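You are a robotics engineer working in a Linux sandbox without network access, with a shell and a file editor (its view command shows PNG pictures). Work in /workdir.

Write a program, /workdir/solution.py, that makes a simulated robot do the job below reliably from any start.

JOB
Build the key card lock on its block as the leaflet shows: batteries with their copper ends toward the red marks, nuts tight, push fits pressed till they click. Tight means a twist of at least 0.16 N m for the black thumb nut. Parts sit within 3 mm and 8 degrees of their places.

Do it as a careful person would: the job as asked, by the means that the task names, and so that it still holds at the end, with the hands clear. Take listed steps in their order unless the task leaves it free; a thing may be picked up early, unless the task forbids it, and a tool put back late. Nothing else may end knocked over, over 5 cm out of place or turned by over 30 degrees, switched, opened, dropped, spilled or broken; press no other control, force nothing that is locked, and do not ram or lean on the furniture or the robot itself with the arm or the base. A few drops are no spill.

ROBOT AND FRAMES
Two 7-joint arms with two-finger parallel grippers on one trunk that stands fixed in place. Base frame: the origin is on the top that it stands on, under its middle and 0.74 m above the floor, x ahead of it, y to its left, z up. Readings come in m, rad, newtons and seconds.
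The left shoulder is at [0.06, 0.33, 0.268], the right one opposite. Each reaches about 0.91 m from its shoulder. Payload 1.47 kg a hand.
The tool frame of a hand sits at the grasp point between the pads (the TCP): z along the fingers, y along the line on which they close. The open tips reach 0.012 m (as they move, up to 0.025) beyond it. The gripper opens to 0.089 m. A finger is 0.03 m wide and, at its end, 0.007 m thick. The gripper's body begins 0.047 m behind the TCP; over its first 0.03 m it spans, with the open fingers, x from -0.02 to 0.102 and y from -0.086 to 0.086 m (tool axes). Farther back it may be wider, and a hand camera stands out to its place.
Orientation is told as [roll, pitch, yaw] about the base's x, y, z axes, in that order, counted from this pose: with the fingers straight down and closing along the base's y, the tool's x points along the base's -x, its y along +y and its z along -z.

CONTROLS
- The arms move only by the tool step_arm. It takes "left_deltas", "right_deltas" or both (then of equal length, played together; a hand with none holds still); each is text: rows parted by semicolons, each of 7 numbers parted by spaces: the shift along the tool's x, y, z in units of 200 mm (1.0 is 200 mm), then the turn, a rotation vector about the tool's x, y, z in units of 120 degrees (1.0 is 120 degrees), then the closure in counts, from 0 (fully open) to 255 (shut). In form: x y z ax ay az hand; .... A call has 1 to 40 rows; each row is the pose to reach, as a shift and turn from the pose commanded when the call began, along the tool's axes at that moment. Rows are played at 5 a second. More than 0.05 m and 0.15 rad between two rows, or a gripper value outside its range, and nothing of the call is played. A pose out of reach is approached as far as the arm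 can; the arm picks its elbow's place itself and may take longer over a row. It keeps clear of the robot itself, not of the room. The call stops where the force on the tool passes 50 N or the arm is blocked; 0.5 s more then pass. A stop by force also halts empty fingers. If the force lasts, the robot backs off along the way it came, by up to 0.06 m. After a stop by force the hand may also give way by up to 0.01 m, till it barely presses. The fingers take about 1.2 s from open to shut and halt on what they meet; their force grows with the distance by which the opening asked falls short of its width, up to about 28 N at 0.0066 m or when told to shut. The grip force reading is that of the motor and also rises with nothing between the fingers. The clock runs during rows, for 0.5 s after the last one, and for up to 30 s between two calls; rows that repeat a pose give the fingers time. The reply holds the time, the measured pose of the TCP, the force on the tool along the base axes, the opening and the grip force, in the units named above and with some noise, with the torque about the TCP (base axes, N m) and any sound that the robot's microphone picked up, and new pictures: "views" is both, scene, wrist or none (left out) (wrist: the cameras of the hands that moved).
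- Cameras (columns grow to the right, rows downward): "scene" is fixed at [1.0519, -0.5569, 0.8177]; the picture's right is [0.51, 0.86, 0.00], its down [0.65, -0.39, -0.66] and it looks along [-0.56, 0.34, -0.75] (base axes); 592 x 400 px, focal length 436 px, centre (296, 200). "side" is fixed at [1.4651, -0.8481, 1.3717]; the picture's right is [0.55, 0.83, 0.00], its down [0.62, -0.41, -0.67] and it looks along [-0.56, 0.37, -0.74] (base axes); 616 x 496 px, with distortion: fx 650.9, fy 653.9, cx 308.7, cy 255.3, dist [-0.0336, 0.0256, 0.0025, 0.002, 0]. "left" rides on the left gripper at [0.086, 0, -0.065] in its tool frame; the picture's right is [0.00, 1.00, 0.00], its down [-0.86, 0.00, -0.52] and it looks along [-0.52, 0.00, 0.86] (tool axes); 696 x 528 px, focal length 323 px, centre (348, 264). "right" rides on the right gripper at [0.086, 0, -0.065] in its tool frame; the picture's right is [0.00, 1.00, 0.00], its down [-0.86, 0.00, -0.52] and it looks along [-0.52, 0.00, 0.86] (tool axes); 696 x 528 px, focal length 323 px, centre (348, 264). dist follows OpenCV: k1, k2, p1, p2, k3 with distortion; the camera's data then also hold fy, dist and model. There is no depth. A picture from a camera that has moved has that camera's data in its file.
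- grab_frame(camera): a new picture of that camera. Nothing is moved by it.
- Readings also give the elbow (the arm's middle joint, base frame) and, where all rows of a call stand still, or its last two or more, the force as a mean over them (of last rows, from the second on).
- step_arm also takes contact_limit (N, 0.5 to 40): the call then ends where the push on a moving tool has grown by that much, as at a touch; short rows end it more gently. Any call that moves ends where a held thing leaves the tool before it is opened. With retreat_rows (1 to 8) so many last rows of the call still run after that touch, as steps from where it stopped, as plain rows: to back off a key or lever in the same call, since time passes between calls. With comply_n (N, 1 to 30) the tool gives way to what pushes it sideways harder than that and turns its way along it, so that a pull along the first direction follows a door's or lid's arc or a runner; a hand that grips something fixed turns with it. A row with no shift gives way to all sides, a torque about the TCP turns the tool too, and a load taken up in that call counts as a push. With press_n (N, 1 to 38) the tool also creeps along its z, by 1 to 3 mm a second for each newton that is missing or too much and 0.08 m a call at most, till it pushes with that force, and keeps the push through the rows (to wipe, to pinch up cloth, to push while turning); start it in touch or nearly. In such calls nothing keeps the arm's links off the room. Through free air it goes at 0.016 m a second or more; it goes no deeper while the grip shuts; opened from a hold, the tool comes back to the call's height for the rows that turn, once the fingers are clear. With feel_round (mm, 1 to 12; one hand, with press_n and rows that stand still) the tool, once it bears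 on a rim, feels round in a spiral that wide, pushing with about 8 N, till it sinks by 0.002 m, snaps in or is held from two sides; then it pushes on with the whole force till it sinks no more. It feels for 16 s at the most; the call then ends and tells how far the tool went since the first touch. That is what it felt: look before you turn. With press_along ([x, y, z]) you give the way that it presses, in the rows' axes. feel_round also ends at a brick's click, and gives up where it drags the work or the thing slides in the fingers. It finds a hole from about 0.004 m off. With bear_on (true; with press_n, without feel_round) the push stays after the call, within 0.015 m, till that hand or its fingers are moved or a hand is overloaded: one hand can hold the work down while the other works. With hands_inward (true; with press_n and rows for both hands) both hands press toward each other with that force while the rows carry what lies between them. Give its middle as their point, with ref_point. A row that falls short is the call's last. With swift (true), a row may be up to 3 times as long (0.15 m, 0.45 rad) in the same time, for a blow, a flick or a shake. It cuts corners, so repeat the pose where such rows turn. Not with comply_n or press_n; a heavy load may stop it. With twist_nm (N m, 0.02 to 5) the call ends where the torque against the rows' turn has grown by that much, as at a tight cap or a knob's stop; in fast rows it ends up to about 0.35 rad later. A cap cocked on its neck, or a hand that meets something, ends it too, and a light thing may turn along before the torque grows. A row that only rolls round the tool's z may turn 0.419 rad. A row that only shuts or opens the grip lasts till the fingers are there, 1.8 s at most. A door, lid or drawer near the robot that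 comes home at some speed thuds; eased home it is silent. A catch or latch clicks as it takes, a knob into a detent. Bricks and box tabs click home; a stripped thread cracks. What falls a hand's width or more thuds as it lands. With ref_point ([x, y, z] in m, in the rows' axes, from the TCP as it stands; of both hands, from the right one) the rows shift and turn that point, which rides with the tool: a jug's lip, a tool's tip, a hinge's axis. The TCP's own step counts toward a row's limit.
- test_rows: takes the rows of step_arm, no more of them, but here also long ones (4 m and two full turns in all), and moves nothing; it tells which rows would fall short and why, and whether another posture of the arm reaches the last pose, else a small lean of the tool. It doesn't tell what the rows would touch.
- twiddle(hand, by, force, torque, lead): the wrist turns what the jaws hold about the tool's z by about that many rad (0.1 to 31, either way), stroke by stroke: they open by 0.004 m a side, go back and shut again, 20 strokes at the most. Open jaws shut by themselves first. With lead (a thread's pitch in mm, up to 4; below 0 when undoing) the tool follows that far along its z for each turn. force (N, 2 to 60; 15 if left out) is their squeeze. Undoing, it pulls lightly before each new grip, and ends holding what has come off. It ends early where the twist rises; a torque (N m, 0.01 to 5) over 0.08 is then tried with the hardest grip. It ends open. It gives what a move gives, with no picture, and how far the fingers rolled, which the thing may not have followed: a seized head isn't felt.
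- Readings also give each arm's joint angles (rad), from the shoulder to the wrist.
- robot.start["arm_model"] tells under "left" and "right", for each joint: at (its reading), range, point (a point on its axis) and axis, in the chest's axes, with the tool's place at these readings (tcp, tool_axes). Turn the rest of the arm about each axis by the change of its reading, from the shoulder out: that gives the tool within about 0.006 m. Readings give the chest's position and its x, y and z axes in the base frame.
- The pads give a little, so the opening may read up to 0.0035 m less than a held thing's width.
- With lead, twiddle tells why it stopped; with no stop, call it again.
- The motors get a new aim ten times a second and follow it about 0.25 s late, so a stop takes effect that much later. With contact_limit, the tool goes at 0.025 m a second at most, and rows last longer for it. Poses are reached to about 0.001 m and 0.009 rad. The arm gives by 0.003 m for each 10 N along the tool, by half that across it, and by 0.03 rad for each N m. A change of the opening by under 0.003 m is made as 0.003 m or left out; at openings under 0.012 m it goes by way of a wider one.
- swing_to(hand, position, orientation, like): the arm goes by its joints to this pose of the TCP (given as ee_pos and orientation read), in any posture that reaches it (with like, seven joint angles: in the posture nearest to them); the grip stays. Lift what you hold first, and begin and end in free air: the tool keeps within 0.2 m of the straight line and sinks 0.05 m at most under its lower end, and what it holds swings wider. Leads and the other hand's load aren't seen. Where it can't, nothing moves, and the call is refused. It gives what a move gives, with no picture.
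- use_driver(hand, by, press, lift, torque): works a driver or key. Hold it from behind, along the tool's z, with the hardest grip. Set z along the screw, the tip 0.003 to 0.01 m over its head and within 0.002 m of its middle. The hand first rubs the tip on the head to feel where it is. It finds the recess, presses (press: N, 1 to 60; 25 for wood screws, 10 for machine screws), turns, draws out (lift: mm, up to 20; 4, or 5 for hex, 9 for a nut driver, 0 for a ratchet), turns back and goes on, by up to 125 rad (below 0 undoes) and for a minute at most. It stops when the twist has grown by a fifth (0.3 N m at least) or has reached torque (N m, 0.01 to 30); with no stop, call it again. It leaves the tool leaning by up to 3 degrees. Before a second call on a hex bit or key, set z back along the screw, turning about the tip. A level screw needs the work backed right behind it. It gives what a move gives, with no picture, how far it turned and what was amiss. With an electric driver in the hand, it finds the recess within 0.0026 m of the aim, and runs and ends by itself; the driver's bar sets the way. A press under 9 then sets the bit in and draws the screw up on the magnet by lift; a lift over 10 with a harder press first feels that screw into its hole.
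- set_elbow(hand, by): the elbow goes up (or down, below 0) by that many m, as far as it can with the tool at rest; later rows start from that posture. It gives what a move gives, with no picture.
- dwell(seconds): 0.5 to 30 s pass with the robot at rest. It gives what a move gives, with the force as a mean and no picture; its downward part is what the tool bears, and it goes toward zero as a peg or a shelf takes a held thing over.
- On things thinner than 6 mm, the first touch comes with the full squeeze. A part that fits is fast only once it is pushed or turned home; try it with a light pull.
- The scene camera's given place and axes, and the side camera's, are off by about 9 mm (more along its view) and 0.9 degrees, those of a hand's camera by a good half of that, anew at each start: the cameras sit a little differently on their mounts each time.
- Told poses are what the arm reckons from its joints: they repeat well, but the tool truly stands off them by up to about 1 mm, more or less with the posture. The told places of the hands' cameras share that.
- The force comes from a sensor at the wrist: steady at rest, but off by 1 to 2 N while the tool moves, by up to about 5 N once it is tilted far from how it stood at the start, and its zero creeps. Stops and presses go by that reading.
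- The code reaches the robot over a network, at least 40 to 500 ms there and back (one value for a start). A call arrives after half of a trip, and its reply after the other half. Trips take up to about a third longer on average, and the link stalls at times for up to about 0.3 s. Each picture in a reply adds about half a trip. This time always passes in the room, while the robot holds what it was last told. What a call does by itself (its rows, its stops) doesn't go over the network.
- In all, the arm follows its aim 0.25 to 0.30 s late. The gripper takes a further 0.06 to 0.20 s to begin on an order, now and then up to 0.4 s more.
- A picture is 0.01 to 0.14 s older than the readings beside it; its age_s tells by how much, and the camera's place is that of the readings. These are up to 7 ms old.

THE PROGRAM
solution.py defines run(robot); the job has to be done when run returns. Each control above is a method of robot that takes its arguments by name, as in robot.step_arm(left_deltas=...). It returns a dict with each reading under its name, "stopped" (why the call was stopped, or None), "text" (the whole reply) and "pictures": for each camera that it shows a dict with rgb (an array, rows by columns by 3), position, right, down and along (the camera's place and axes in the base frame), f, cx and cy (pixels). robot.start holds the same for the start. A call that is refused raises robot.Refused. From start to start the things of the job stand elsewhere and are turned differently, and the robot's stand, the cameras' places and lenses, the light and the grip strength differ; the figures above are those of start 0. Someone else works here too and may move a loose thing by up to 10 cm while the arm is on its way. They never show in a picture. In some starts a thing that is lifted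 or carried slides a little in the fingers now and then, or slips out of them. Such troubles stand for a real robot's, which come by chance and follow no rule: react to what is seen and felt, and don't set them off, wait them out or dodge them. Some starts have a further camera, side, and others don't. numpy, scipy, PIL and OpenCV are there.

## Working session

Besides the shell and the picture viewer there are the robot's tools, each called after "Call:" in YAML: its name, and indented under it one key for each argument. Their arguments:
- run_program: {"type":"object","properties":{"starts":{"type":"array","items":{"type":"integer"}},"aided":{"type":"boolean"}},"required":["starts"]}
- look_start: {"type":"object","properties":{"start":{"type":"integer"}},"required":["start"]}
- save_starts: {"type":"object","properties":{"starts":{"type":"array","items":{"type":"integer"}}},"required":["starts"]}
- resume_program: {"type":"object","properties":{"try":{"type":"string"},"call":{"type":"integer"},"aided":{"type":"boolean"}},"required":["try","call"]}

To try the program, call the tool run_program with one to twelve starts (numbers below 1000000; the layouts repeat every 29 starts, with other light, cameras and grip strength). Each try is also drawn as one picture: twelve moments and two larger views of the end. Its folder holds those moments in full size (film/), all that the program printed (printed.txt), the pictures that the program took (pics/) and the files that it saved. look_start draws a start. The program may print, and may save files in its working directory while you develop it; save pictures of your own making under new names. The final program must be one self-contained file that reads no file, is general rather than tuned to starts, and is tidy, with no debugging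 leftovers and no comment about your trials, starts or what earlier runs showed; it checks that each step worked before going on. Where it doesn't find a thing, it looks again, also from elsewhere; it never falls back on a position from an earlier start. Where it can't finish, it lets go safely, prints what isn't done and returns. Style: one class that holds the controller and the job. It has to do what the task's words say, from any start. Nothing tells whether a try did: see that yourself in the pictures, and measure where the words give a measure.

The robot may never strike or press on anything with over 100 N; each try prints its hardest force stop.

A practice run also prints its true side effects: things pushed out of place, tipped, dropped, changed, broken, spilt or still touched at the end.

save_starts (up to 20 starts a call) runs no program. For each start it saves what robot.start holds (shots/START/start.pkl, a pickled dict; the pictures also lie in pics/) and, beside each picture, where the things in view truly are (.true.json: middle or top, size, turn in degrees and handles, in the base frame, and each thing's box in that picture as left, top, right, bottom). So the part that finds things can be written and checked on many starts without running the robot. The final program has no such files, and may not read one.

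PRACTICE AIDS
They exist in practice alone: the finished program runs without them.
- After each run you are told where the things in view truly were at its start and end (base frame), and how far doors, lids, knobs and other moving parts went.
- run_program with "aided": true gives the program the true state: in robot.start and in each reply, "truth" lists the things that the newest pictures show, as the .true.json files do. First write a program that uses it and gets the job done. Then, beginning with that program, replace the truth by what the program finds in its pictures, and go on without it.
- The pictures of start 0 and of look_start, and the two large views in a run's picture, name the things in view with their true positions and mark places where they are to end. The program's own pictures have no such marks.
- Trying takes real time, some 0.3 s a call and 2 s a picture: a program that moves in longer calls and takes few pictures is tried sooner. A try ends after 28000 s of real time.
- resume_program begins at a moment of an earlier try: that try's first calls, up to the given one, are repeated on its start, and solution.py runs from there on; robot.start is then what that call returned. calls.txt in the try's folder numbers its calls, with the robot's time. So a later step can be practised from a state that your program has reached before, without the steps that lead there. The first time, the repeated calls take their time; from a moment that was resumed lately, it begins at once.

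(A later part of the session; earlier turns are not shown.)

```bash
cd /workdir; python - <<'E'
import json
for s in (6,9,20,22):
  print(s)
  seen=set()
  for c in ['scene','side','left','right']:
    for t in json.load(open(f'shots/{s}/pics/000_{c}.true.json'))['things']:
        k=(t['name'],tuple(t['centre']))
        if k in seen: continue
        seen.add(k)
        t.pop('box');print('  ',t)
E
python - <<'E'
import pickle,os
for s in range(29):
    if not os.path.exists(f'/workdir/shots/{s}'): continue
    d=pickle.load(open(f'/workdir/shots/{s}/start.pkl','rb'))
    p=d['pictures']
    print(s,[ (c,p[c]['rgb'].shape[:2],p[c]['f'],p[c].get('dist') is not None) for c in p], p['scene']['position'], d['arm_model']['left']['point'][0], d['arm_model']['right']['point'][0],d['left_orientation'],d['right_orientation'])
E
```

```text
6
   {'name': 'lock test block', 'centre': [0.535, -0.253, 0.051], 'size': [0.36, 0.096, 0.085], 'yaw': -6.0, 'tilt': 0, 'foot_top_z': [0.008, 0.093]}
   {'name': 'brass follower', 'centre': [0.77, -0.308, 0.015], 'size': [0.037, 0.026, 0.013], 'yaw': -26.0, 'tilt': 0, 'foot_top_z': [0.008, 0.021]}
   {'name': 'square spindle', 'centre': [0.766, -0.395, 0.033], 'size': [0.017, 0.017, 0.051], 'yaw': -6.0, 'tilt': 0, 'foot_top_z': [0.008, 0.059]}
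   {'name': 'lock cover', 'centre': [0.522, -0.37, 0.025], 'size': [0.324, 0.058, 0.034], 'yaw': -6.0, 'tilt': 0, 'foot_top_z': [0.008, 0.042]}
   {'name': 'battery holder', 'centre': [0.235, -0.375, 0.016], 'size': [0.118, 0.039, 0.016], 'yaw': -2.0, 'tilt': 0, 'foot_top_z': [0.008, 0.024]}
   {'name': 'lock battery', 'centre': [0.204, -0.244, 0.015], 'size': [0.05, 0.014, 0.014], 'yaw': -6.0, 'tilt': 15, 'foot_top_z': [0.006, 0.024]}
   {'name': 'lock battery', 'centre': [0.288, -0.254, 0.015], 'size': [0.05, 0.014, 0.014], 'yaw': 174.0, 'tilt': 15, 'foot_top_z': [0.006, 0.024]}
   {'name': 'lock battery', 'centre': [0.198, -0.299, 0.015], 'size': [0.05, 0.014, 0.014], 'yaw': 174.0, 'tilt': 15, 'foot_top_z': [0.006, 0.024]}
   {'name': 'lock battery', 'centre': [0.282, -0.309, 0.015], 'size': [0.05, 0.014, 0.014], 'yaw': -6.0, 'tilt': 15, 'foot_top_z': [0.006, 0.024]}
   {'name': 'card reader module', 'centre': [0.375, -0.437, 0.019], 'size': [0.036, 0.042, 0.019], 'yaw': -6.0, 'tilt': 0, 'foot_top_z': [0.01, 0.029]}
   {'name': 'clutch motor', 'centre': [0.453, -0.445, 0.017], 'size': [0.016, 0.032, 0.018], 'yaw': 64.0, 'tilt': 0, 'foot_top_z': [0.008, 0.026]}
   {'name': 'black thumb nut', 'centre': [0.538, -0.455, 0.015], 'size': [0.022, 0.022, 0.014], 'yaw': -6.0, 'tilt': 0, 'foot_top_z': [0.008, 0.022]}
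   {'name': 'black thumb nut', 'centre': [0.599, -0.462, 0.015], 'size': [0.022, 0.022, 0.014], 'yaw': -6.0, 'tilt': 0, 'foot_top_z': [0.008, 0.022]}
   {'name': 'lever handle', 'centre': [0.844, -0.373, 0.029], 'size': [0.024, 0.122, 0.042], 'yaw': -6.0, 'tilt': 0, 'foot_top_z': [0.008, 0.05]}
   {'name': 'privacy turn', 'centre': [0.667, -0.47, 0.02], 'size': [0.026, 0.025, 0.023], 'yaw': 24.0, 'tilt': 0, 'foot_top_z': [0.008, 0.031]}
   {'name': 'door lock kit board', 'centre': [0.527, -0.328, 0.016], 'size': [0.8, 0.33, 0.032], 'yaw': -6.0, 'tilt': 0, 'foot_top_z': [0.0, 0.032]}
9
   {'name': 'lock test block', 'centre': [0.528, 0.159, 0.051], 'size': [0.36, 0.096, 0.085], 'yaw': 81.0, 'tilt': 0, 'foot_top_z': [0.008, 0.093]}
   {'name': 'brass follower', 'centre': [0.594, 0.391, 0.015], 'size': [0.037, 0.026, 0.013], 'yaw': 61.0, 'tilt': 0, 'foot_top_z': [0.008, 0.021]}
   {'name': 'square spindle', 'centre': [0.681, 0.382, 0.033], 'size': [0.017, 0.017, 0.051], 'yaw': 81.0, 'tilt': 0, 'foot_top_z': [0.008, 0.059]}
   {'name': 'lock cover', 'centre': [0.643, 0.14, 0.025], 'size': [0.324, 0.058, 0.034], 'yaw': 81.0, 'tilt': 0, 'foot_top_z': [0.008, 0.042]}
   {'name': 'battery holder', 'centre': [0.635, -0.147, 0.016], 'size': [0.118, 0.039, 0.016], 'yaw': 85.0, 'tilt': 0, 'foot_top_z': [0.008, 0.024]}
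   {'name': 'lock battery', 'centre': [0.503, -0.171, 0.015], 'size': [0.05, 0.014, 0.014], 'yaw': 81.0, 'tilt': 15, 'foot_top_z': [0.006, 0.024]}
   {'name': 'lock battery', 'centre': [0.516, -0.087, 0.015], 'size': [0.05, 0.014, 0.014], 'yaw': -99.0, 'tilt': 15, 'foot_top_z': [0.006, 0.024]}
   {'name': 'lock battery', 'centre': [0.557, -0.18, 0.015], 'size': [0.05, 0.014, 0.014], 'yaw': -99.0, 'tilt': 15, 'foot_top_z': [0.006, 0.024]}
   {'name': 'lock battery', 'centre': [0.571, -0.096, 0.015], 'size': [0.05, 0.014, 0.014], 'yaw': 81.0, 'tilt': 15, 'foot_top_z': [0.006, 0.024]}
   {'name': 'card reader module', 'centre': [0.703, -0.01, 0.019], 'size': [0.036, 0.042, 0.019], 'yaw': 81.0, 'tilt': 0, 'foot_top_z': [0.01, 0.029]}
   {'name': 'clutch motor', 'centre': [0.716, 0.068, 0.017], 'size': [0.016, 0.032, 0.018], 'yaw': 151.0, 'tilt': 0, 'foot_top_z': [0.008, 0.026]}
   {'name': 'black thumb nut', 'centre': [0.729, 0.152, 0.015], 'size': [0.022, 0.022, 0.014], 'yaw': 81.0, 'tilt': 0, 'foot_top_z': [0.008, 0.022]}
   {'name': 'black thumb nut', 'centre': [0.739, 0.213, 0.015], 'size': [0.022, 0.022, 0.014], 'yaw': 81.0, 'tilt': 0, 'foot_top_z': [0.008, 0.022]}
   {'name': 'lever handle', 'centre': [0.662, 0.461, 0.029], 'size': [0.024, 0.122, 0.042], 'yaw': 81.0, 'tilt': 0, 'foot_top_z': [0.008, 0.05]}
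   {'name': 'privacy turn', 'centre': [0.75, 0.28, 0.02], 'size': [0.026, 0.025, 0.023], 'yaw': 111.0, 'tilt': 0, 'foot_top_z': [0.008, 0.031]}
   {'name': 'door lock leaflet', 'centre': [0.29, 0.328, 0.133], 'size': [0.42, 0.193, 0.265], 'yaw': 88.0, 'tilt': 0, 'foot_top_z': [0.0, 0.265]}
20
   {'name': 'lock test block', 'centre': [0.486, -0.204, 0.051], 'size': [0.36, 0.096, 0.085], 'yaw': 96.0, 'tilt': 0, 'foot_top_z': [0.008, 0.093]}
   {'name': 'brass follower', 'centre': [0.49, 0.038, 0.015], 'size': [0.037, 0.026, 0.013], 'yaw': 76.0, 'tilt': 0, 'foot_top_z': [0.008, 0.021]}
   {'name': 'square spindle', 'centre': [0.576, 0.052, 0.033], 'size': [0.017, 0.017, 0.051], 'yaw': 96.0, 'tilt': 0, 'foot_top_z': [0.008, 0.059]}
   {'name': 'lock cover', 'centre': [0.603, -0.192, 0.025], 'size': [0.324, 0.058, 0.034], 'yaw': 96.0, 'tilt': 0, 'foot_top_z': [0.008, 0.042]}
   {'name': 'battery holder', 'centre': [0.669, -0.472, 0.016], 'size': [0.118, 0.039, 0.016], 'yaw': 100.0, 'tilt': 0, 'foot_top_z': [0.008, 0.024]}
   {'name': 'lock battery', 'centre': [0.547, -0.529, 0.015], 'size': [0.05, 0.014, 0.014], 'yaw': 96.0, 'tilt': 15, 'foot_top_z': [0.006, 0.024]}
   {'name': 'lock battery', 'centre': [0.539, -0.445, 0.015], 'size': [0.05, 0.014, 0.014], 'yaw': -84.0, 'tilt': 15, 'foot_top_z': [0.006, 0.024]}
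   {'name': 'lock battery', 'centre': [0.602, -0.524, 0.015], 'size': [0.05, 0.014, 0.014], 'yaw': -84.0, 'tilt': 15, 'foot_top_z': [0.006, 0.024]}
   {'name': 'lock battery', 'centre': [0.594, -0.439, 0.015], 'size': [0.05, 0.014, 0.014], 'yaw': 96.0, 'tilt': 15, 'foot_top_z': [0.006, 0.024]}
   {'name': 'card reader module', 'centre': [0.699, -0.322, 0.019], 'size': [0.036, 0.042, 0.019], 'yaw': 96.0, 'tilt': 0, 'foot_top_z': [0.01, 0.029]}
   {'name': 'clutch motor', 'centre': [0.691, -0.243, 0.017], 'size': [0.016, 0.032, 0.018], 'yaw': 166.0, 'tilt': 0, 'foot_top_z': [0.008, 0.026]}
   {'name': 'black thumb nut', 'centre': [0.683, -0.159, 0.015], 'size': [0.022, 0.022, 0.014], 'yaw': 96.0, 'tilt': 0, 'foot_top_z': [0.008, 0.022]}
   {'name': 'black thumb nut', 'centre': [0.676, -0.097, 0.015], 'size': [0.022, 0.022, 0.014], 'yaw': 96.0, 'tilt': 0, 'foot_top_z': [0.008, 0.022]}
   {'name': 'lever handle', 'centre': [0.537, 0.123, 0.029], 'size': [0.024, 0.122, 0.042], 'yaw': 96.0, 'tilt': 0, 'foot_top_z': [0.008, 0.05]}
   {'name': 'privacy turn', 'centre': [0.669, -0.029, 0.02], 'size': [0.026, 0.025, 0.023], 'yaw': 126.0, 'tilt': 0, 'foot_top_z': [0.008, 0.031]}
   {'name': 'door lock leaflet', 'centre': [0.218, -0.26, 0.133], 'size': [0.42, 0.193, 0.265], 'yaw': 97.0, 'tilt': 0, 'foot_top_z': [0.0, 0.265]}
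22
   {'name': 'lock test block', 'centre': [0.474, 0.083, 0.051], 'size': [0.36, 0.096, 0.085], 'yaw': 164.0, 'tilt': 0, 'foot_top_z': [0.008, 0.093]}
   {'name': 'brass follower', 'centre': [0.251, 0.175, 0.015], 'size': [0.037, 0.026, 0.013], 'yaw': 144.0, 'tilt': 0, 'foot_top_z': [0.008, 0.021]}
   {'name': 'square spindle', 'centre': [0.269, 0.26, 0.033], 'size': [0.017, 0.017, 0.051], 'yaw': 164.0, 'tilt': 0, 'foot_top_z': [0.008, 0.059]}
   {'name': 'lock cover', 'centre': [0.506, 0.195, 0.025], 'size': [0.324, 0.058, 0.034], 'yaw': 164.0, 'tilt': 0, 'foot_top_z': [0.008, 0.042]}
   {'name': 'battery holder', 'centre': [0.79, 0.155, 0.016], 'size': [0.118, 0.039, 0.016], 'yaw': 168.0, 'tilt': 0, 'foot_top_z': [0.008, 0.024]}
   {'name': 'lock battery', 'centre': [0.799, 0.02, 0.015], 'size': [0.05, 0.014, 0.014], 'yaw': 164.0, 'tilt': 15, 'foot_top_z': [0.006, 0.024]}
   {'name': 'lock battery', 'centre': [0.717, 0.043, 0.015], 'size': [0.05, 0.014, 0.014], 'yaw': -16.0, 'tilt': 15, 'foot_top_z': [0.006, 0.024]}
   {'name': 'lock battery', 'centre': [0.814, 0.073, 0.015], 'size': [0.05, 0.014, 0.014], 'yaw': -16.0, 'tilt': 15, 'foot_top_z': [0.006, 0.024]}
   {'name': 'lock battery', 'centre': [0.732, 0.096, 0.015], 'size': [0.05, 0.014, 0.014], 'yaw': 164.0, 'tilt': 15, 'foot_top_z': [0.006, 0.024]}
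   {'name': 'card reader module', 'centre': [0.662, 0.238, 0.019], 'size': [0.036, 0.042, 0.019], 'yaw': 164.0, 'tilt': 0, 'foot_top_z': [0.01, 0.029]}
   {'name': 'clutch motor', 'centre': [0.586, 0.259, 0.017], 'size': [0.016, 0.032, 0.018], 'yaw': -126.0, 'tilt': 0, 'foot_top_z': [0.008, 0.026]}
   {'name': 'black thumb nut', 'centre': [0.504, 0.282, 0.015], 'size': [0.022, 0.022, 0.014], 'yaw': 164.0, 'tilt': 0, 'foot_top_z': [0.008, 0.022]}
   {'name': 'black thumb nut', 'centre': [0.444, 0.299, 0.015], 'size': [0.022, 0.022, 0.014], 'yaw': 164.0, 'tilt': 0, 'foot_top_z': [0.008, 0.022]}
   {'name': 'lever handle', 'centre': [0.189, 0.251, 0.029], 'size': [0.024, 0.122, 0.042], 'yaw': 164.0, 'tilt': 0, 'foot_top_z': [0.008, 0.05]}
   {'name': 'privacy turn', 'centre': [0.379, 0.317, 0.02], 'size': [0.026, 0.025, 0.023], 'yaw': -166.0, 'tilt': 0, 'foot_top_z': [0.008, 0.031]}
   {'name': 'door lock leaflet', 'centre': [0.354, -0.122, 0.133], 'size': [0.42, 0.193, 0.265], 'yaw': 166.0, 'tilt': 0, 'foot_top_z': [0.0, 0.265]}
0 [('scene', (400, 592), 436.0, False), ('right', (528, 696), 323.3, False), ('left', (528, 696), 323.3, False), ('side', (496, 616), 650.9, True)] [ 1.0519 -0.5569  0.8177] [0.06, 0.33, 0.0] [0.06, -0.33, 0.0] [0.0, -0.002, -0.002] [0.002, -0.002, 0.0]
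1 [('scene', (400, 592), 477.8, False), ('right', (528, 696), 323.3, False), ('left', (528, 696), 323.3, False), ('side', (496, 616), 533.8, True)] [ 1.0618 -0.4999  0.8116] [0.06, 0.33, 0.0] [0.06, -0.33, 0.0] [0.0, 0.0, 0.0] [0.0, 0.0, 0.0]
2 [('scene', (400, 592), 500.7, False), ('right', (528, 696), 323.3, False), ('left', (528, 696), 323.3, False), ('side', (496, 616), 650.9, True)] [ 1.1295 -0.7751  0.666 ] [0.06, 0.33, 0.0] [0.06, -0.33, 0.0] [0.0, 0.0, 0.0] [0.0, 0.0, -0.001]
3 [('scene', (400, 592), 473.0, False), ('right', (528, 696), 323.3, False), ('left', (528, 696), 323.3, False), ('side', (496, 616), 650.9, True)] [ 1.2647 -0.402   0.6319] [0.06, 0.33, 0.0] [0.06, -0.33, 0.0] [0.0, 0.0, 0.0] [0.0, 0.0, 0.0]
4 [('scene', (400, 592), 497.8, False), ('right', (528, 696), 323.3, False), ('left', (528, 696), 323.3, False), ('side', (496, 616), 650.9, True)] [ 1.1576 -0.5666  0.6915] [0.06, 0.33, 0.0] [0.06, -0.33, 0.0] [0.0, 0.0, 0.002] [0.002, 0.002, 0.0]
5 [('scene', (400, 592), 549.5, False), ('right', (528, 696), 323.3, False), ('left', (528, 696), 323.3, False), ('side', (496, 616), 541.3, True)] [ 1.2545 -0.9757  0.8722] [0.06, 0.33, 0.0] [0.06, -0.33, 0.0] [0.0, 0.0, 0.0] [0.0, 0.0, 0.0]
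6 [('scene', (400, 592), 462.2, False), ('right', (528, 696), 323.3, False), ('left', (528, 696), 323.3, False), ('side', (496, 616), 616.2, True)] [ 1.2288 -0.4034  0.6802] [0.06, 0.33, 0.0] [0.06, -0.33, 0.0] [0.0, 0.0, 0.0] [0.0, 0.0, 0.0]
7 [('scene', (400, 592), 549.5, False), ('right', (528, 696), 323.3, False), ('left', (528, 696), 323.3, False), ('side', (496, 616), 601.0, True)] [ 1.2046 -1.0604  0.9245] [0.06, 0.33, 0.0] [0.06, -0.33, 0.0] [-0.002, -0.002, 0.0] [0.002, -0.002, -0.003]
8 [('scene', (400, 592), 443.0, False), ('right', (528, 696), 323.3, False), ('left', (528, 696), 323.3, False), ('side', (496, 616), 650.9, True)] [ 1.1307 -0.3074  0.7995] [0.06, 0.33, 0.0] [0.06, -0.33, 0.0] [0.0, 0.0, 0.0] [0.0, -0.004, -0.002]
9 [('scene', (400, 592), 549.5, False), ('right', (528, 696), 323.3, False), ('left', (528, 696), 323.3, False), ('side', (496, 616), 620.6, True)] [1.1069 0.7139 1.2081] [0.06, 0.33, 0.0] [0.06, -0.33, 0.0] [0.0, 0.0, 0.0] [0.0, 0.0, 0.0]
10 [('scene', (400, 592), 549.5, False), ('right', (528, 696), 323.3, False), ('left', (528, 696), 323.3, False), ('side', (496, 616), 650.9, True)] [-0.0137 -0.8671  0.6589] [0.06, 0.33, 0.0] [0.06, -0.33, 0.0] [0.0, 0.0, 0.001] [0.0, 0.001, -0.002]
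11 [('scene', (400, 592), 549.5, False), ('right', (528, 696), 323.3, False), ('left', (528, 696), 323.3, False), ('side', (496, 616), 650.9, True)] [ 1.4992 -0.4598  0.916 ] [0.06, 0.33, 0.0] [0.06, -0.33, 0.0] [0.0, 0.002, -0.002] [0.0, 0.0, -0.002]
12 [('scene', (400, 592), 499.8, False), ('right', (528, 696), 323.3, False), ('left', (528, 696), 323.3, False), ('side', (496, 616), 525.5, True)] [-0.1029 -0.7239  0.6041] [0.06, 0.33, 0.0] [0.06, -0.33, 0.0] [0.0, 0.0, -0.002] [0.0, -0.002, 0.002]
13 [('scene', (400, 592), 433.3, False), ('right', (528, 696), 323.3, False), ('left', (528, 696), 323.3, False), ('side', (496, 616), 650.9, True)] [ 1.0346 -0.3973  0.8905] [0.06, 0.33, 0.0] [0.06, -0.33, 0.0] [0.001, 0.0, 0.0] [-0.003, -0.003, 0.004]
14 [('scene', (400, 592), 465.4, False), ('right', (528, 696), 323.3, False), ('left', (528, 696), 323.3, False), ('side', (496, 616), 583.7, True)] [ 1.0768 -0.7311  0.6667] [0.06, 0.33, 0.0] [0.06, -0.33, 0.0] [0.0, 0.002, 0.002] [0.0, 0.0, -0.002]
16 [('scene', (400, 592), 549.5, False), ('right', (528, 696), 323.3, False), ('left', (528, 696), 323.3, False), ('side', (496, 616), 650.9, True)] [ 0.9858 -0.9872  1.0601] [0.06, 0.33, 0.0] [0.06, -0.33, 0.0] [0.002, -0.002, 0.002] [0.004, 0.002, 0.0]
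17 [('scene', (400, 592), 441.4, False), ('right', (528, 696), 323.3, False), ('left', (528, 696), 323.3, False), ('side', (496, 616), 552.3, True)] [ 1.1689 -0.2046  0.7725] [0.06, 0.33, 0.0] [0.06, -0.33, 0.0] [-0.002, 0.0, 0.0] [0.0, 0.0, 0.002]
18 [('scene', (400, 592), 417.6, False), ('right', (528, 696), 323.3, False), ('left', (528, 696), 323.3, False), ('side', (496, 616), 622.6, True)] [ 1.2652 -0.3048  0.6415] [0.06, 0.33, 0.0] [0.06, -0.33, 0.0] [0.0, 0.0, 0.0] [0.0, 0.0, 0.0]
19 [('scene', (400, 592), 549.5, False), ('right', (528, 696), 323.3, False), ('left', (528, 696), 323.3, False), ('side', (496, 616), 650.9, True)] [ 1.5597 -0.3993  0.8464] [0.06, 0.33, 0.0] [0.06, -0.33, 0.0] [-0.002, 0.0, 0.0] [0.0, 0.0, 0.002]
20 [('scene', (400, 592), 426.9, False), ('right', (528, 696), 323.3, False), ('left', (528, 696), 323.3, False), ('side', (496, 616), 530.7, True)] [ 0.79   -0.859   0.6713] [0.06, 0.33, 0.0] [0.06, -0.33, 0.0] [0.0, 0.0, 0.0] [0.0, 0.0, 0.0]
21 [('scene', (400, 592), 471.7, False), ('right', (528, 696), 323.3, False), ('left', (528, 696), 323.3, False), ('side', (496, 616), 650.9, True)] [ 1.0892 -0.4501  0.8521] [0.06, 0.33, 0.0] [0.06, -0.33, 0.0] [0.0, 0.0, 0.0] [0.0, 0.0, 0.0]
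22 [('scene', (400, 592), 486.7, False), ('right', (528, 696), 323.3, False), ('left', (528, 696), 323.3, False), ('side', (496, 616), 650.9, True)] [1.1562 0.3474 0.75  ] [0.06, 0.33, 0.0] [0.06, -0.33, 0.0] [0.0, 0.0, -0.002] [0.0, 0.0, 0.0]
23 [('scene', (400, 592), 470.7, False), ('right', (528, 696), 323.3, False), ('left', (528, 696), 323.3, False), ('side', (496, 616), 650.9, True)] [ 1.3087 -0.1282  0.6483] [0.06, 0.33, 0.0] [0.06, -0.33, 0.0] [0.0, -0.002, 0.0] [0.0, 0.0, 0.0]
24 [('scene', (400, 592), 500.8, False), ('right', (528, 696), 323.3, False), ('left', (528, 696), 323.3, False), ('side', (496, 616), 650.9, True)] [ 1.0183 -0.7589  0.7448] [0.06, 0.33, 0.0] [0.06, -0.33, 0.0] [0.0, 0.0, 0.0] [0.0, -0.001, -0.002]
25 [('scene', (400, 592), 500.4, False), ('right', (528, 696), 323.3, False), ('left', (528, 696), 323.3, False), ('side', (496, 616), 650.9, True)] [ 0.9978 -0.6391  0.933 ] [0.06, 0.33, 0.0] [0.06, -0.33, 0.0] [0.0, 0.0, 0.0] [0.002, 0.002, 0.002]
26 [('scene', (400, 592), 485.7, False), ('right', (528, 696), 323.3, False), ('left', (528, 696), 323.3, False), ('side', (496, 616), 650.9, True)] [ 0.9777 -0.7807  0.8317] [0.06, 0.33, 0.0] [0.06, -0.33, 0.0] [0.0, 0.0, 0.0] [0.0, 0.002, -0.002]
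27 [('scene', (400, 592), 549.5, False), ('right', (528, 696), 323.3, False), ('left', (528, 696), 323.3, False), ('side', (496, 616), 494.4, True)] [ 1.3875 -0.5141  1.0351] [0.06, 0.33, 0.0] [0.06, -0.33, 0.0] [0.0, -0.002, 0.002] [0.0, 0.002, 0.0]
28 [('scene', (400, 592), 431.4, False), ('right', (528, 696), 323.3, False), ('left', (528, 696), 323.3, False), ('side', (496, 616), 650.9, True)] [ 1.2199 -0.4901  0.6687] [0.06, 0.33, 0.0] [0.06, -0.33, 0.0] [0.0, -0.002, 0.0] [0.0, -0.002, -0.002]
```

View /workdir/runs/003_start6/pics/000_left.png

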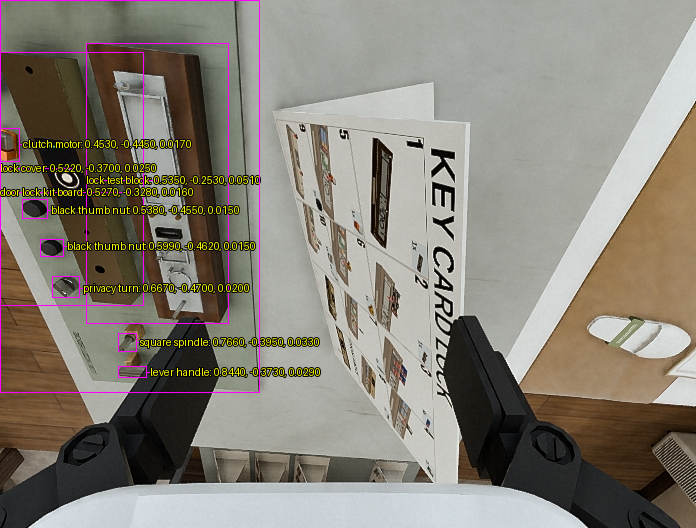

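```bash
cd /workdir; mkdir -p dev; cat > dev/base0.py <<'E'
import numpy as np, pickle, cv2
from scipy.spatial.transform import Rotation as Rot
R0=np.diag([-1.,1,-1])
def rz(a): return Rot.from_euler('z',a).as_matrix()
def ry(a): return Rot.from_euler('y',a).as_matrix()
def rx(a): return Rot.from_euler('x',a).as_matrix()
def ori(o): return Rot.from_euler('xyz',o).as_matrix()@R0
CAM=np.array([0.086,0,-0.065])
CAMT=np.arctan2(0.518,0.855)
class B:
    def __init__(s,robot):
        s.r=robot; s.last=robot.start; s.pose={}; s.grip={}
        for h in('left','right'):
            s.pose[h]=(np.array(s.last[h+'_ee_pos']),ori(s.last[h+'_orientation'])); s.grip[h]=0
        s.n=0; s.shots=[]
    def meas(s,h): return np.array(s.last[h+'_ee_pos']),ori(s.last[h+'_orientation'])
    def go(s,h,p,R,grip=None,step=0.04,astep=0.13,hold=0,**kw):
        p0,Ra=s.pose[h]; p=np.array(p,float)
        if grip is not None: s.grip[h]=grip
        while True:
            p0,Ra=s.pose[h]
            d=Ra.T@(p-p0); w=Rot.from_matrix(Ra.T@R).as_rotvec()
            n=max(1,int(np.ceil(max(np.linalg.norm(d)/step,np.linalg.norm(w)/astep))))
            m=min(n,36)
            rows=[np.r_[d*k/n/0.2,w*k/n/np.radians(120)] for k in range(1,m+1)]
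            if m==n: rows+= [rows[-1]]*hold
            txt='; '.join(' '.join('%.6f'%v for v in r)+' %d'%s.grip[h] for r in rows)
            s.last=s.r.step_arm(**{h+'_deltas':txt},**kw)
            s.pose[h]=(p0+Ra@d*m/n,Ra@Rot.from_rotvec(w*m/n).as_matrix())
            if s.last['stopped']:
                print('STOP',s.last['stopped']); s.pose[h]=s.meas(h); break
            if m==n: break
        e=s.meas(h)[0]-p
        if np.linalg.norm(e)>0.002: print('short',e.round(4),s.last['text'][:300])
        return s.last
    def shot(s,h,name):
        r=s.r.grab_frame(camera=h)
        s.shots.append(dict(name=name,pic=r['pictures'][h],pose=s.meas(h),truth=r.get('truth'),text=r['text']))
        cv2.imwrite('x_%s.png'%name,r['pictures'][h]['rgb'][:,:,::-1])
        return r
    def look(s,h,target,yaw,tilt,dist,name):
        # camera axis tilted by `tilt` from straight down, heading `yaw`
        R=rz(yaw)@ry(-(tilt-CAMT))@R0
        a=R@np.array([-np.sin(CAMT),0,np.cos(CAMT)])
        p=np.array(target)-a*dist-R@CAM
        s.go(h,p,R,hold=2)
        return s.shot(h,name)
    def save(s):
        pickle.dump(s.shots,open('shots.pkl','wb'))
E
cat dev/base0.py > solution.py; cat >> solution.py <<'E'
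def run(robot):
    b=B(robot)
    print(robot.start.keys())
    print(robot.start['truth'])
    p,R=b.pose['left']
    b.go('left',p+[0,0,0.05],R)
    b.go('left',[0.3,0.42,0.39],R)
    c=np.array([0.492,0.119,0.0]); Rl=rz(np.radians(5))
    bot=np.array([0,-0.0965,0.0]); top=np.array([0,0.06,0.265])
    yaw=np.radians(95)
    def pt(u,v): return c+Rl@(bot+(top-bot)*v+[u,0,0])
    b.go('right',[0.49,-0.2,0.33],rz(yaw)@R0)
    b.look('right',pt(0,0.42),yaw,np.radians(55),0.33,'all')
    for j,v in enumerate((0.68,0.4,0.14)):
        for i,u in enumerate((-0.15,-0.05,0.05,0.15) if j%2==0 else (0.15,0.05,-0.05,-0.15)):
            b.look('right',pt(u,v-0.08),yaw,np.radians(50),0.175,'l%d_%d'%(j,i if j%2==0 else 3-i))
    print(b.last['text'])
    b.save()
E
```

```text
(no output)
```

Call:
run_program:
  starts: [0]
  aided: true

```text
start 0: the program ran to its end; ended at 30 s after 29 calls; force stops 0; side effects: none; picture: runs/004_start0/film.png
truly, at the start (base frame, m): lock test block middle [0.581, -0.098, 0.051], turned 8.0 degrees; brass follower middle [0.822, -0.091, 0.015], turned -12.0 degrees; square spindle middle [0.84, -0.176, 0.033], turned 8.0 degrees; lock cover middle [0.598, -0.213, 0.025], turned 8.0 degrees; battery holder middle [0.321, -0.292, 0.016], turned 12.0 degrees; lock battery middle [0.258, -0.173, 0.015], turned 8.0 degrees; lock battery middle [0.342, -0.161, 0.015], turned -172.0 degrees; lock battery middle [0.266, -0.228, 0.015], turned -172.0 degrees; lock battery middle [0.35, -0.215, 0.015], turned 8.0 degrees; card reader module middle [0.472, -0.316, 0.019], turned 8.0 degrees; clutch motor middle [0.55, -0.304, 0.017], turned 78.0 degrees; black thumb nut middle [0.634, -0.292, 0.015], turned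 8.0 degrees; black thumb nut middle [0.696, -0.283, 0.015], turned 8.0 degrees; lever handle middle [0.909, -0.135, 0.029], turned 8.0 degrees; privacy turn middle [0.763, -0.273, 0.02], turned 38.0 degrees; door lock leaflet middle [0.492, 0.119, 0.133], turned 5.0 degrees
truly, at the end (base frame, m): lock test block middle [0.581, -0.098, 0.051], turned 8.0 degrees; brass follower middle [0.822, -0.091, 0.015], turned -12.0 degrees; square spindle middle [0.84, -0.176, 0.033], turned 8.0 degrees; lock cover middle [0.598, -0.213, 0.025], turned 8.0 degrees; battery holder middle [0.321, -0.292, 0.016], turned 12.0 degrees; lock battery middle [0.258, -0.173, 0.015], turned 8.0 degrees; lock battery middle [0.342, -0.161, 0.015], turned -172.0 degrees; lock battery middle [0.266, -0.228, 0.015], turned -172.0 degrees; lock battery middle [0.35, -0.215, 0.015], turned 8.0 degrees; card reader module middle [0.472, -0.316, 0.019], turned 8.0 degrees; clutch motor middle [0.55, -0.304, 0.017], turned 78.0 degrees; black thumb nut middle [0.634, -0.292, 0.015], turned 8.0 degrees; black thumb nut middle [0.696, -0.283, 0.015], turned 8.0 degrees; lever handle middle [0.909, -0.135, 0.029], turned 8.0 degrees; privacy turn middle [0.763, -0.273, 0.02], turned 38.0 degrees; door lock kit board middle [0.592, -0.172, 0.016], turned 8.0 degrees
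entation: [0.0, -0.002, 0.0]
left_force: [0.1, 0.1, 0.1]
left_mean force: [0.12, 0.01, 0.04]
left_moment: [-0.03, 0.01, -0.01]
left_gripper_width: 0.0888
left_grip_force: 0.0
left_joint angles: [0.71, -0.942, -0.524, 2.145, -0.435, 1.841, -2
short [-0.1515 -0.1129  0.0291] time_s: 24.4
left_ee_pos: [0.3005, 0.419, 0.3902]
left_orientation: [0.002, -0.002, 0.0]
left_force: [0.0, -0.1, 0.2]
left_mean force: [0.09, 0.01, -0.01]
left_moment: [0.01, 0.0, -0.01]
left_gripper_width: 0.0888
left_grip_force: 0.1
left_joint angles: [0.71, -0.942, -0.524, 2.145, -0.435, 1.841, -
short [-0.1604 -0.1638  0.0275] time_s: 26.1
left_ee_pos: [0.3005, 0.419, 0.3902]
left_orientation: [0.002, -0.002, 0.0]
left_force: [-0.1, 0.2, 0.3]
left_mean force: [0.15, 0.12, 0.07]
left_moment: [-0.03, -0.02, 0.0]
left_gripper_width: 0.0888
left_grip_force: 0.0
left_joint angles: [0.71, -0.942, -0.524, 2.145, -0.435, 1.841, -
short [-0.1687 -0.2142  0.0263] time_s: 27.8
left_ee_pos: [0.3005, 0.419, 0.3902]
left_orientation: [0.0, -0.002, 0.0]
left_force: [0.2, -0.1, 0.0]
left_mean force: [0.17, 0.09, 0.04]
left_moment: [0.01, 0.02, 0.0]
left_gripper_width: 0.0888
left_grip_force: 0.0
left_joint angles: [0.71, -0.942, -0.524, 2.145, -0.435, 1.841, -2.88
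short [-0.1992 -0.2541  0.0259] time_s: 29.2
left_ee_pos: [0.3005, 0.4192, 0.3902]
left_orientation: [0.002, -0.002, 0.0]
left_force: [0.3, 0.2, -0.2]
left_moment: [-0.03, 0.04, 0.01]
left_gripper_width: 0.0888
left_grip_force: 0.1
left_joint angles: [0.71, -0.942, -0.524, 2.145, -0.435, 1.841, -2.882]
left_elbow: [-0.0819, 0.4871
time_s: 29.2
left_ee_pos: [0.3005, 0.4192, 0.3902]
left_orientation: [0.002, -0.002, 0.0]
left_force: [0.3, 0.2, -0.2]
left_moment: [-0.03, 0.04, 0.01]
left_gripper_width: 0.0888
left_grip_force: 0.1
left_joint angles: [0.71, -0.942, -0.524, 2.145, -0.435, 1.841, -2.882]
left_elbow: [-0.0819, 0.4871, 0.477]
right_ee_pos: [0.4526, -0.2404, 0.1205]
right_orientation: [0.014, 0.087, 1.133]
right_force: [0.1, -0.2, 0.1]
right_moment: [0.02, 0.01, 0.0]
right_gripper_width: 0.0888
right_grip_force: 0.0
right_joint angles: [2.239, -2.019, -1.049, 2.246, -1.62, 2.327, -3.063]
right_elbow: [0.2661, -0.518, 0.1651]
right hand out of reach, approached as far as the arm can: row 3 (row 3: joint 2, 7 at its end (1 is at the shoulder); short by 0.024 m and 0.0 rad)
right joints allow a turn about the tool's z of: [6.109, 0.0]
chest position: [0.0001, -0.0, 0.268]
chest axes: [[1.0, 0.0, 0.0], [0.0, 1.0, 0.0], [0.0, 0.0, 1.0]]
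```

```bash
cd /workdir; ls -R runs/004_start0 | head -80; cat runs/004_start0/calls.txt | cut -c1-200| head -40; grep -n "short \[" runs/004_start0/printed.txt | cut -c1-100; head -c 1500 runs/004_start0/printed.txt
```

```text
runs/004_start0:
calls.txt
film
film.png
pics
printed.txt
shots.pkl
solution.py
x_all.png
x_l0_0.png
x_l0_1.png
x_l0_2.png
x_l0_3.png
x_l1_0.png
x_l1_1.png
x_l1_2.png
x_l1_3.png
x_l2_0.png
x_l2_1.png
x_l2_2.png
x_l2_3.png

runs/004_start0/film:
00_0s.png
01_7s.png
02_7s.png
03_13s.png
04_13s.png
05_19s.png
06_19s.png
07_24s.png
08_24s.png
09_30s.png
10_30s.png
11_30s.png

runs/004_start0/pics:
000_left.json
000_left.png
000_right.json
000_right.png
000_scene.json
000_scene.png
000_side.json
000_side.png
006_right.json
006_right.png
008_right.json
008_right.png
010_right.json
010_right.png
013_right.json
013_right.png
015_right.json
015_right.png
017_right.json
017_right.png
020_right.json
020_right.png
022_right.json
022_right.png
024_right.json
024_right.png
027_right.json
027_right.png
029_right.json
029_right.png
031_right.json
031_right.png
033_right.json
033_right.png
1 1.0 s step_arm
2 4.4 s step_arm
3 7.3 s step_arm
4 8.1 s step_arm
5 8.2 s grab_frame
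6 10.4 s step_arm
7 10.5 s grab_frame
8 12.1 s step_arm
9 12.2 s grab_frame
10 13.2 s step_arm
11 13.3 s grab_frame
12 14.1 s step_arm
13 14.2 s grab_frame
14 16.8 s step_arm
15 16.9 s grab_frame
16 19.3 s step_arm
17 19.3 s grab_frame
18 21.0 s step_arm
19 21.0 s grab_frame
20 22.7 s step_arm
21 22.7 s grab_frame
22 24.4 s step_arm
23 24.4 s grab_frame
24 26.1 s step_arm
25 26.1 s grab_frame
26 27.8 s step_arm
27 27.8 s grab_frame
28 29.2 s step_arm
29 29.5 s grab_frame
3:short [-0.0049 -0.0563 -0.0109] time_s: 7.3
12:short [-0.0229 -0.1781  0.042 ] time_s: 8.1
21:short [ 0.0585 -0.1423 -0.0182] time_s: 10.4
30:short [ 0.0502 -0.1927 -0.0192] time_s: 12.1
39:short [-0.0145 -0.2174 -0.0195] time_s: 13.2
48:short [-0.1137 -0.2277 -0.0206] time_s: 14.1
57:short [-0.1466 -0.2465  0.0032] time_s: 16.8
66:short [-0.138  -0.1961  0.0042] time_s: 19.3
75:short [-0.1289 -0.1458  0.0053] time_s: 21.0
84:short [-0.1202 -0.0951  0.0071] time_s: 22.7
93:short [-0.1515 -0.1129  0.0291] time_s: 24.4
102:short [-0.1604 -0.1638  0.0275] time_s: 26.1
111:short [-0.1687 -0.2142  0.0263] time_s: 27.8
120:short [-0.1992 -0.2541  0.0259] time_s: 29.2
dict_keys(['stopped', 'text', 'time_s', 'left_ee_pos', 'left_orientation', 'left_force', 'left_moment', 'left_gripper_width', 'left_grip_force', 'left_joint angles', 'left_elbow', 'right_ee_pos', 'right_orientation', 'right_force', 'right_moment', 'right_gripper_width', 'right_grip_force', 'right_joint angles', 'right_elbow', 'chest position', 'chest axes', 'truth', 'pictures', 'arm_model'])
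[{'name': 'lock test block', 'centre': [0.581, -0.098, 0.051], 'size': [0.36, 0.096, 0.085], 'yaw': 8.0, 'tilt': 0, 'foot_top_z': [0.008, 0.093]}, {'name': 'brass follower', 'centre': [0.822, -0.091, 0.015], 'size': [0.037, 0.026, 0.013], 'yaw': -12.0, 'tilt': 0, 'foot_top_z': [0.008, 0.021]}, {'name': 'square spindle', 'centre': [0.84, -0.176, 0.033], 'size': [0.017, 0.017, 0.051], 'yaw': 8.0, 'tilt': 0, 'foot_top_z': [0.008, 0.059]}, {'name': 'lock cover', 'centre': [0.598, -0.213, 0.025], 'size': [0.324, 0.058, 0.034], 'yaw': 8.0, 'tilt': 0, 'foot_top_z': [0.008, 0.042]}, {'name': 'battery holder', 'centre': [0.321, -0.292, 0.016], 'size': [0.118, 0.039, 0.016], 'yaw': 12.0, 'tilt': 0, 'foot_top_z': [0.008, 0.024]}, {'name': 'lock battery', 'centre': [0.258, -0.173, 0.015], 'size': [0.05, 0.014, 0.014], 'yaw': 8.0, 'tilt': 15, 'foot_top_z': [0.006, 0.024]}, {'name': 'lock battery', 'centre': [0.342, -0.161, 0.015], 'size': [0.05, 0.014, 0.014], 'yaw': -172.0, 'tilt': 15, 'foot_top_z': [0.006, 0.024]}, {'name': 'lock battery', 'centre': [0.266, -0.228, 0.015], 'size': [0.05, 0.014, 0.01
```

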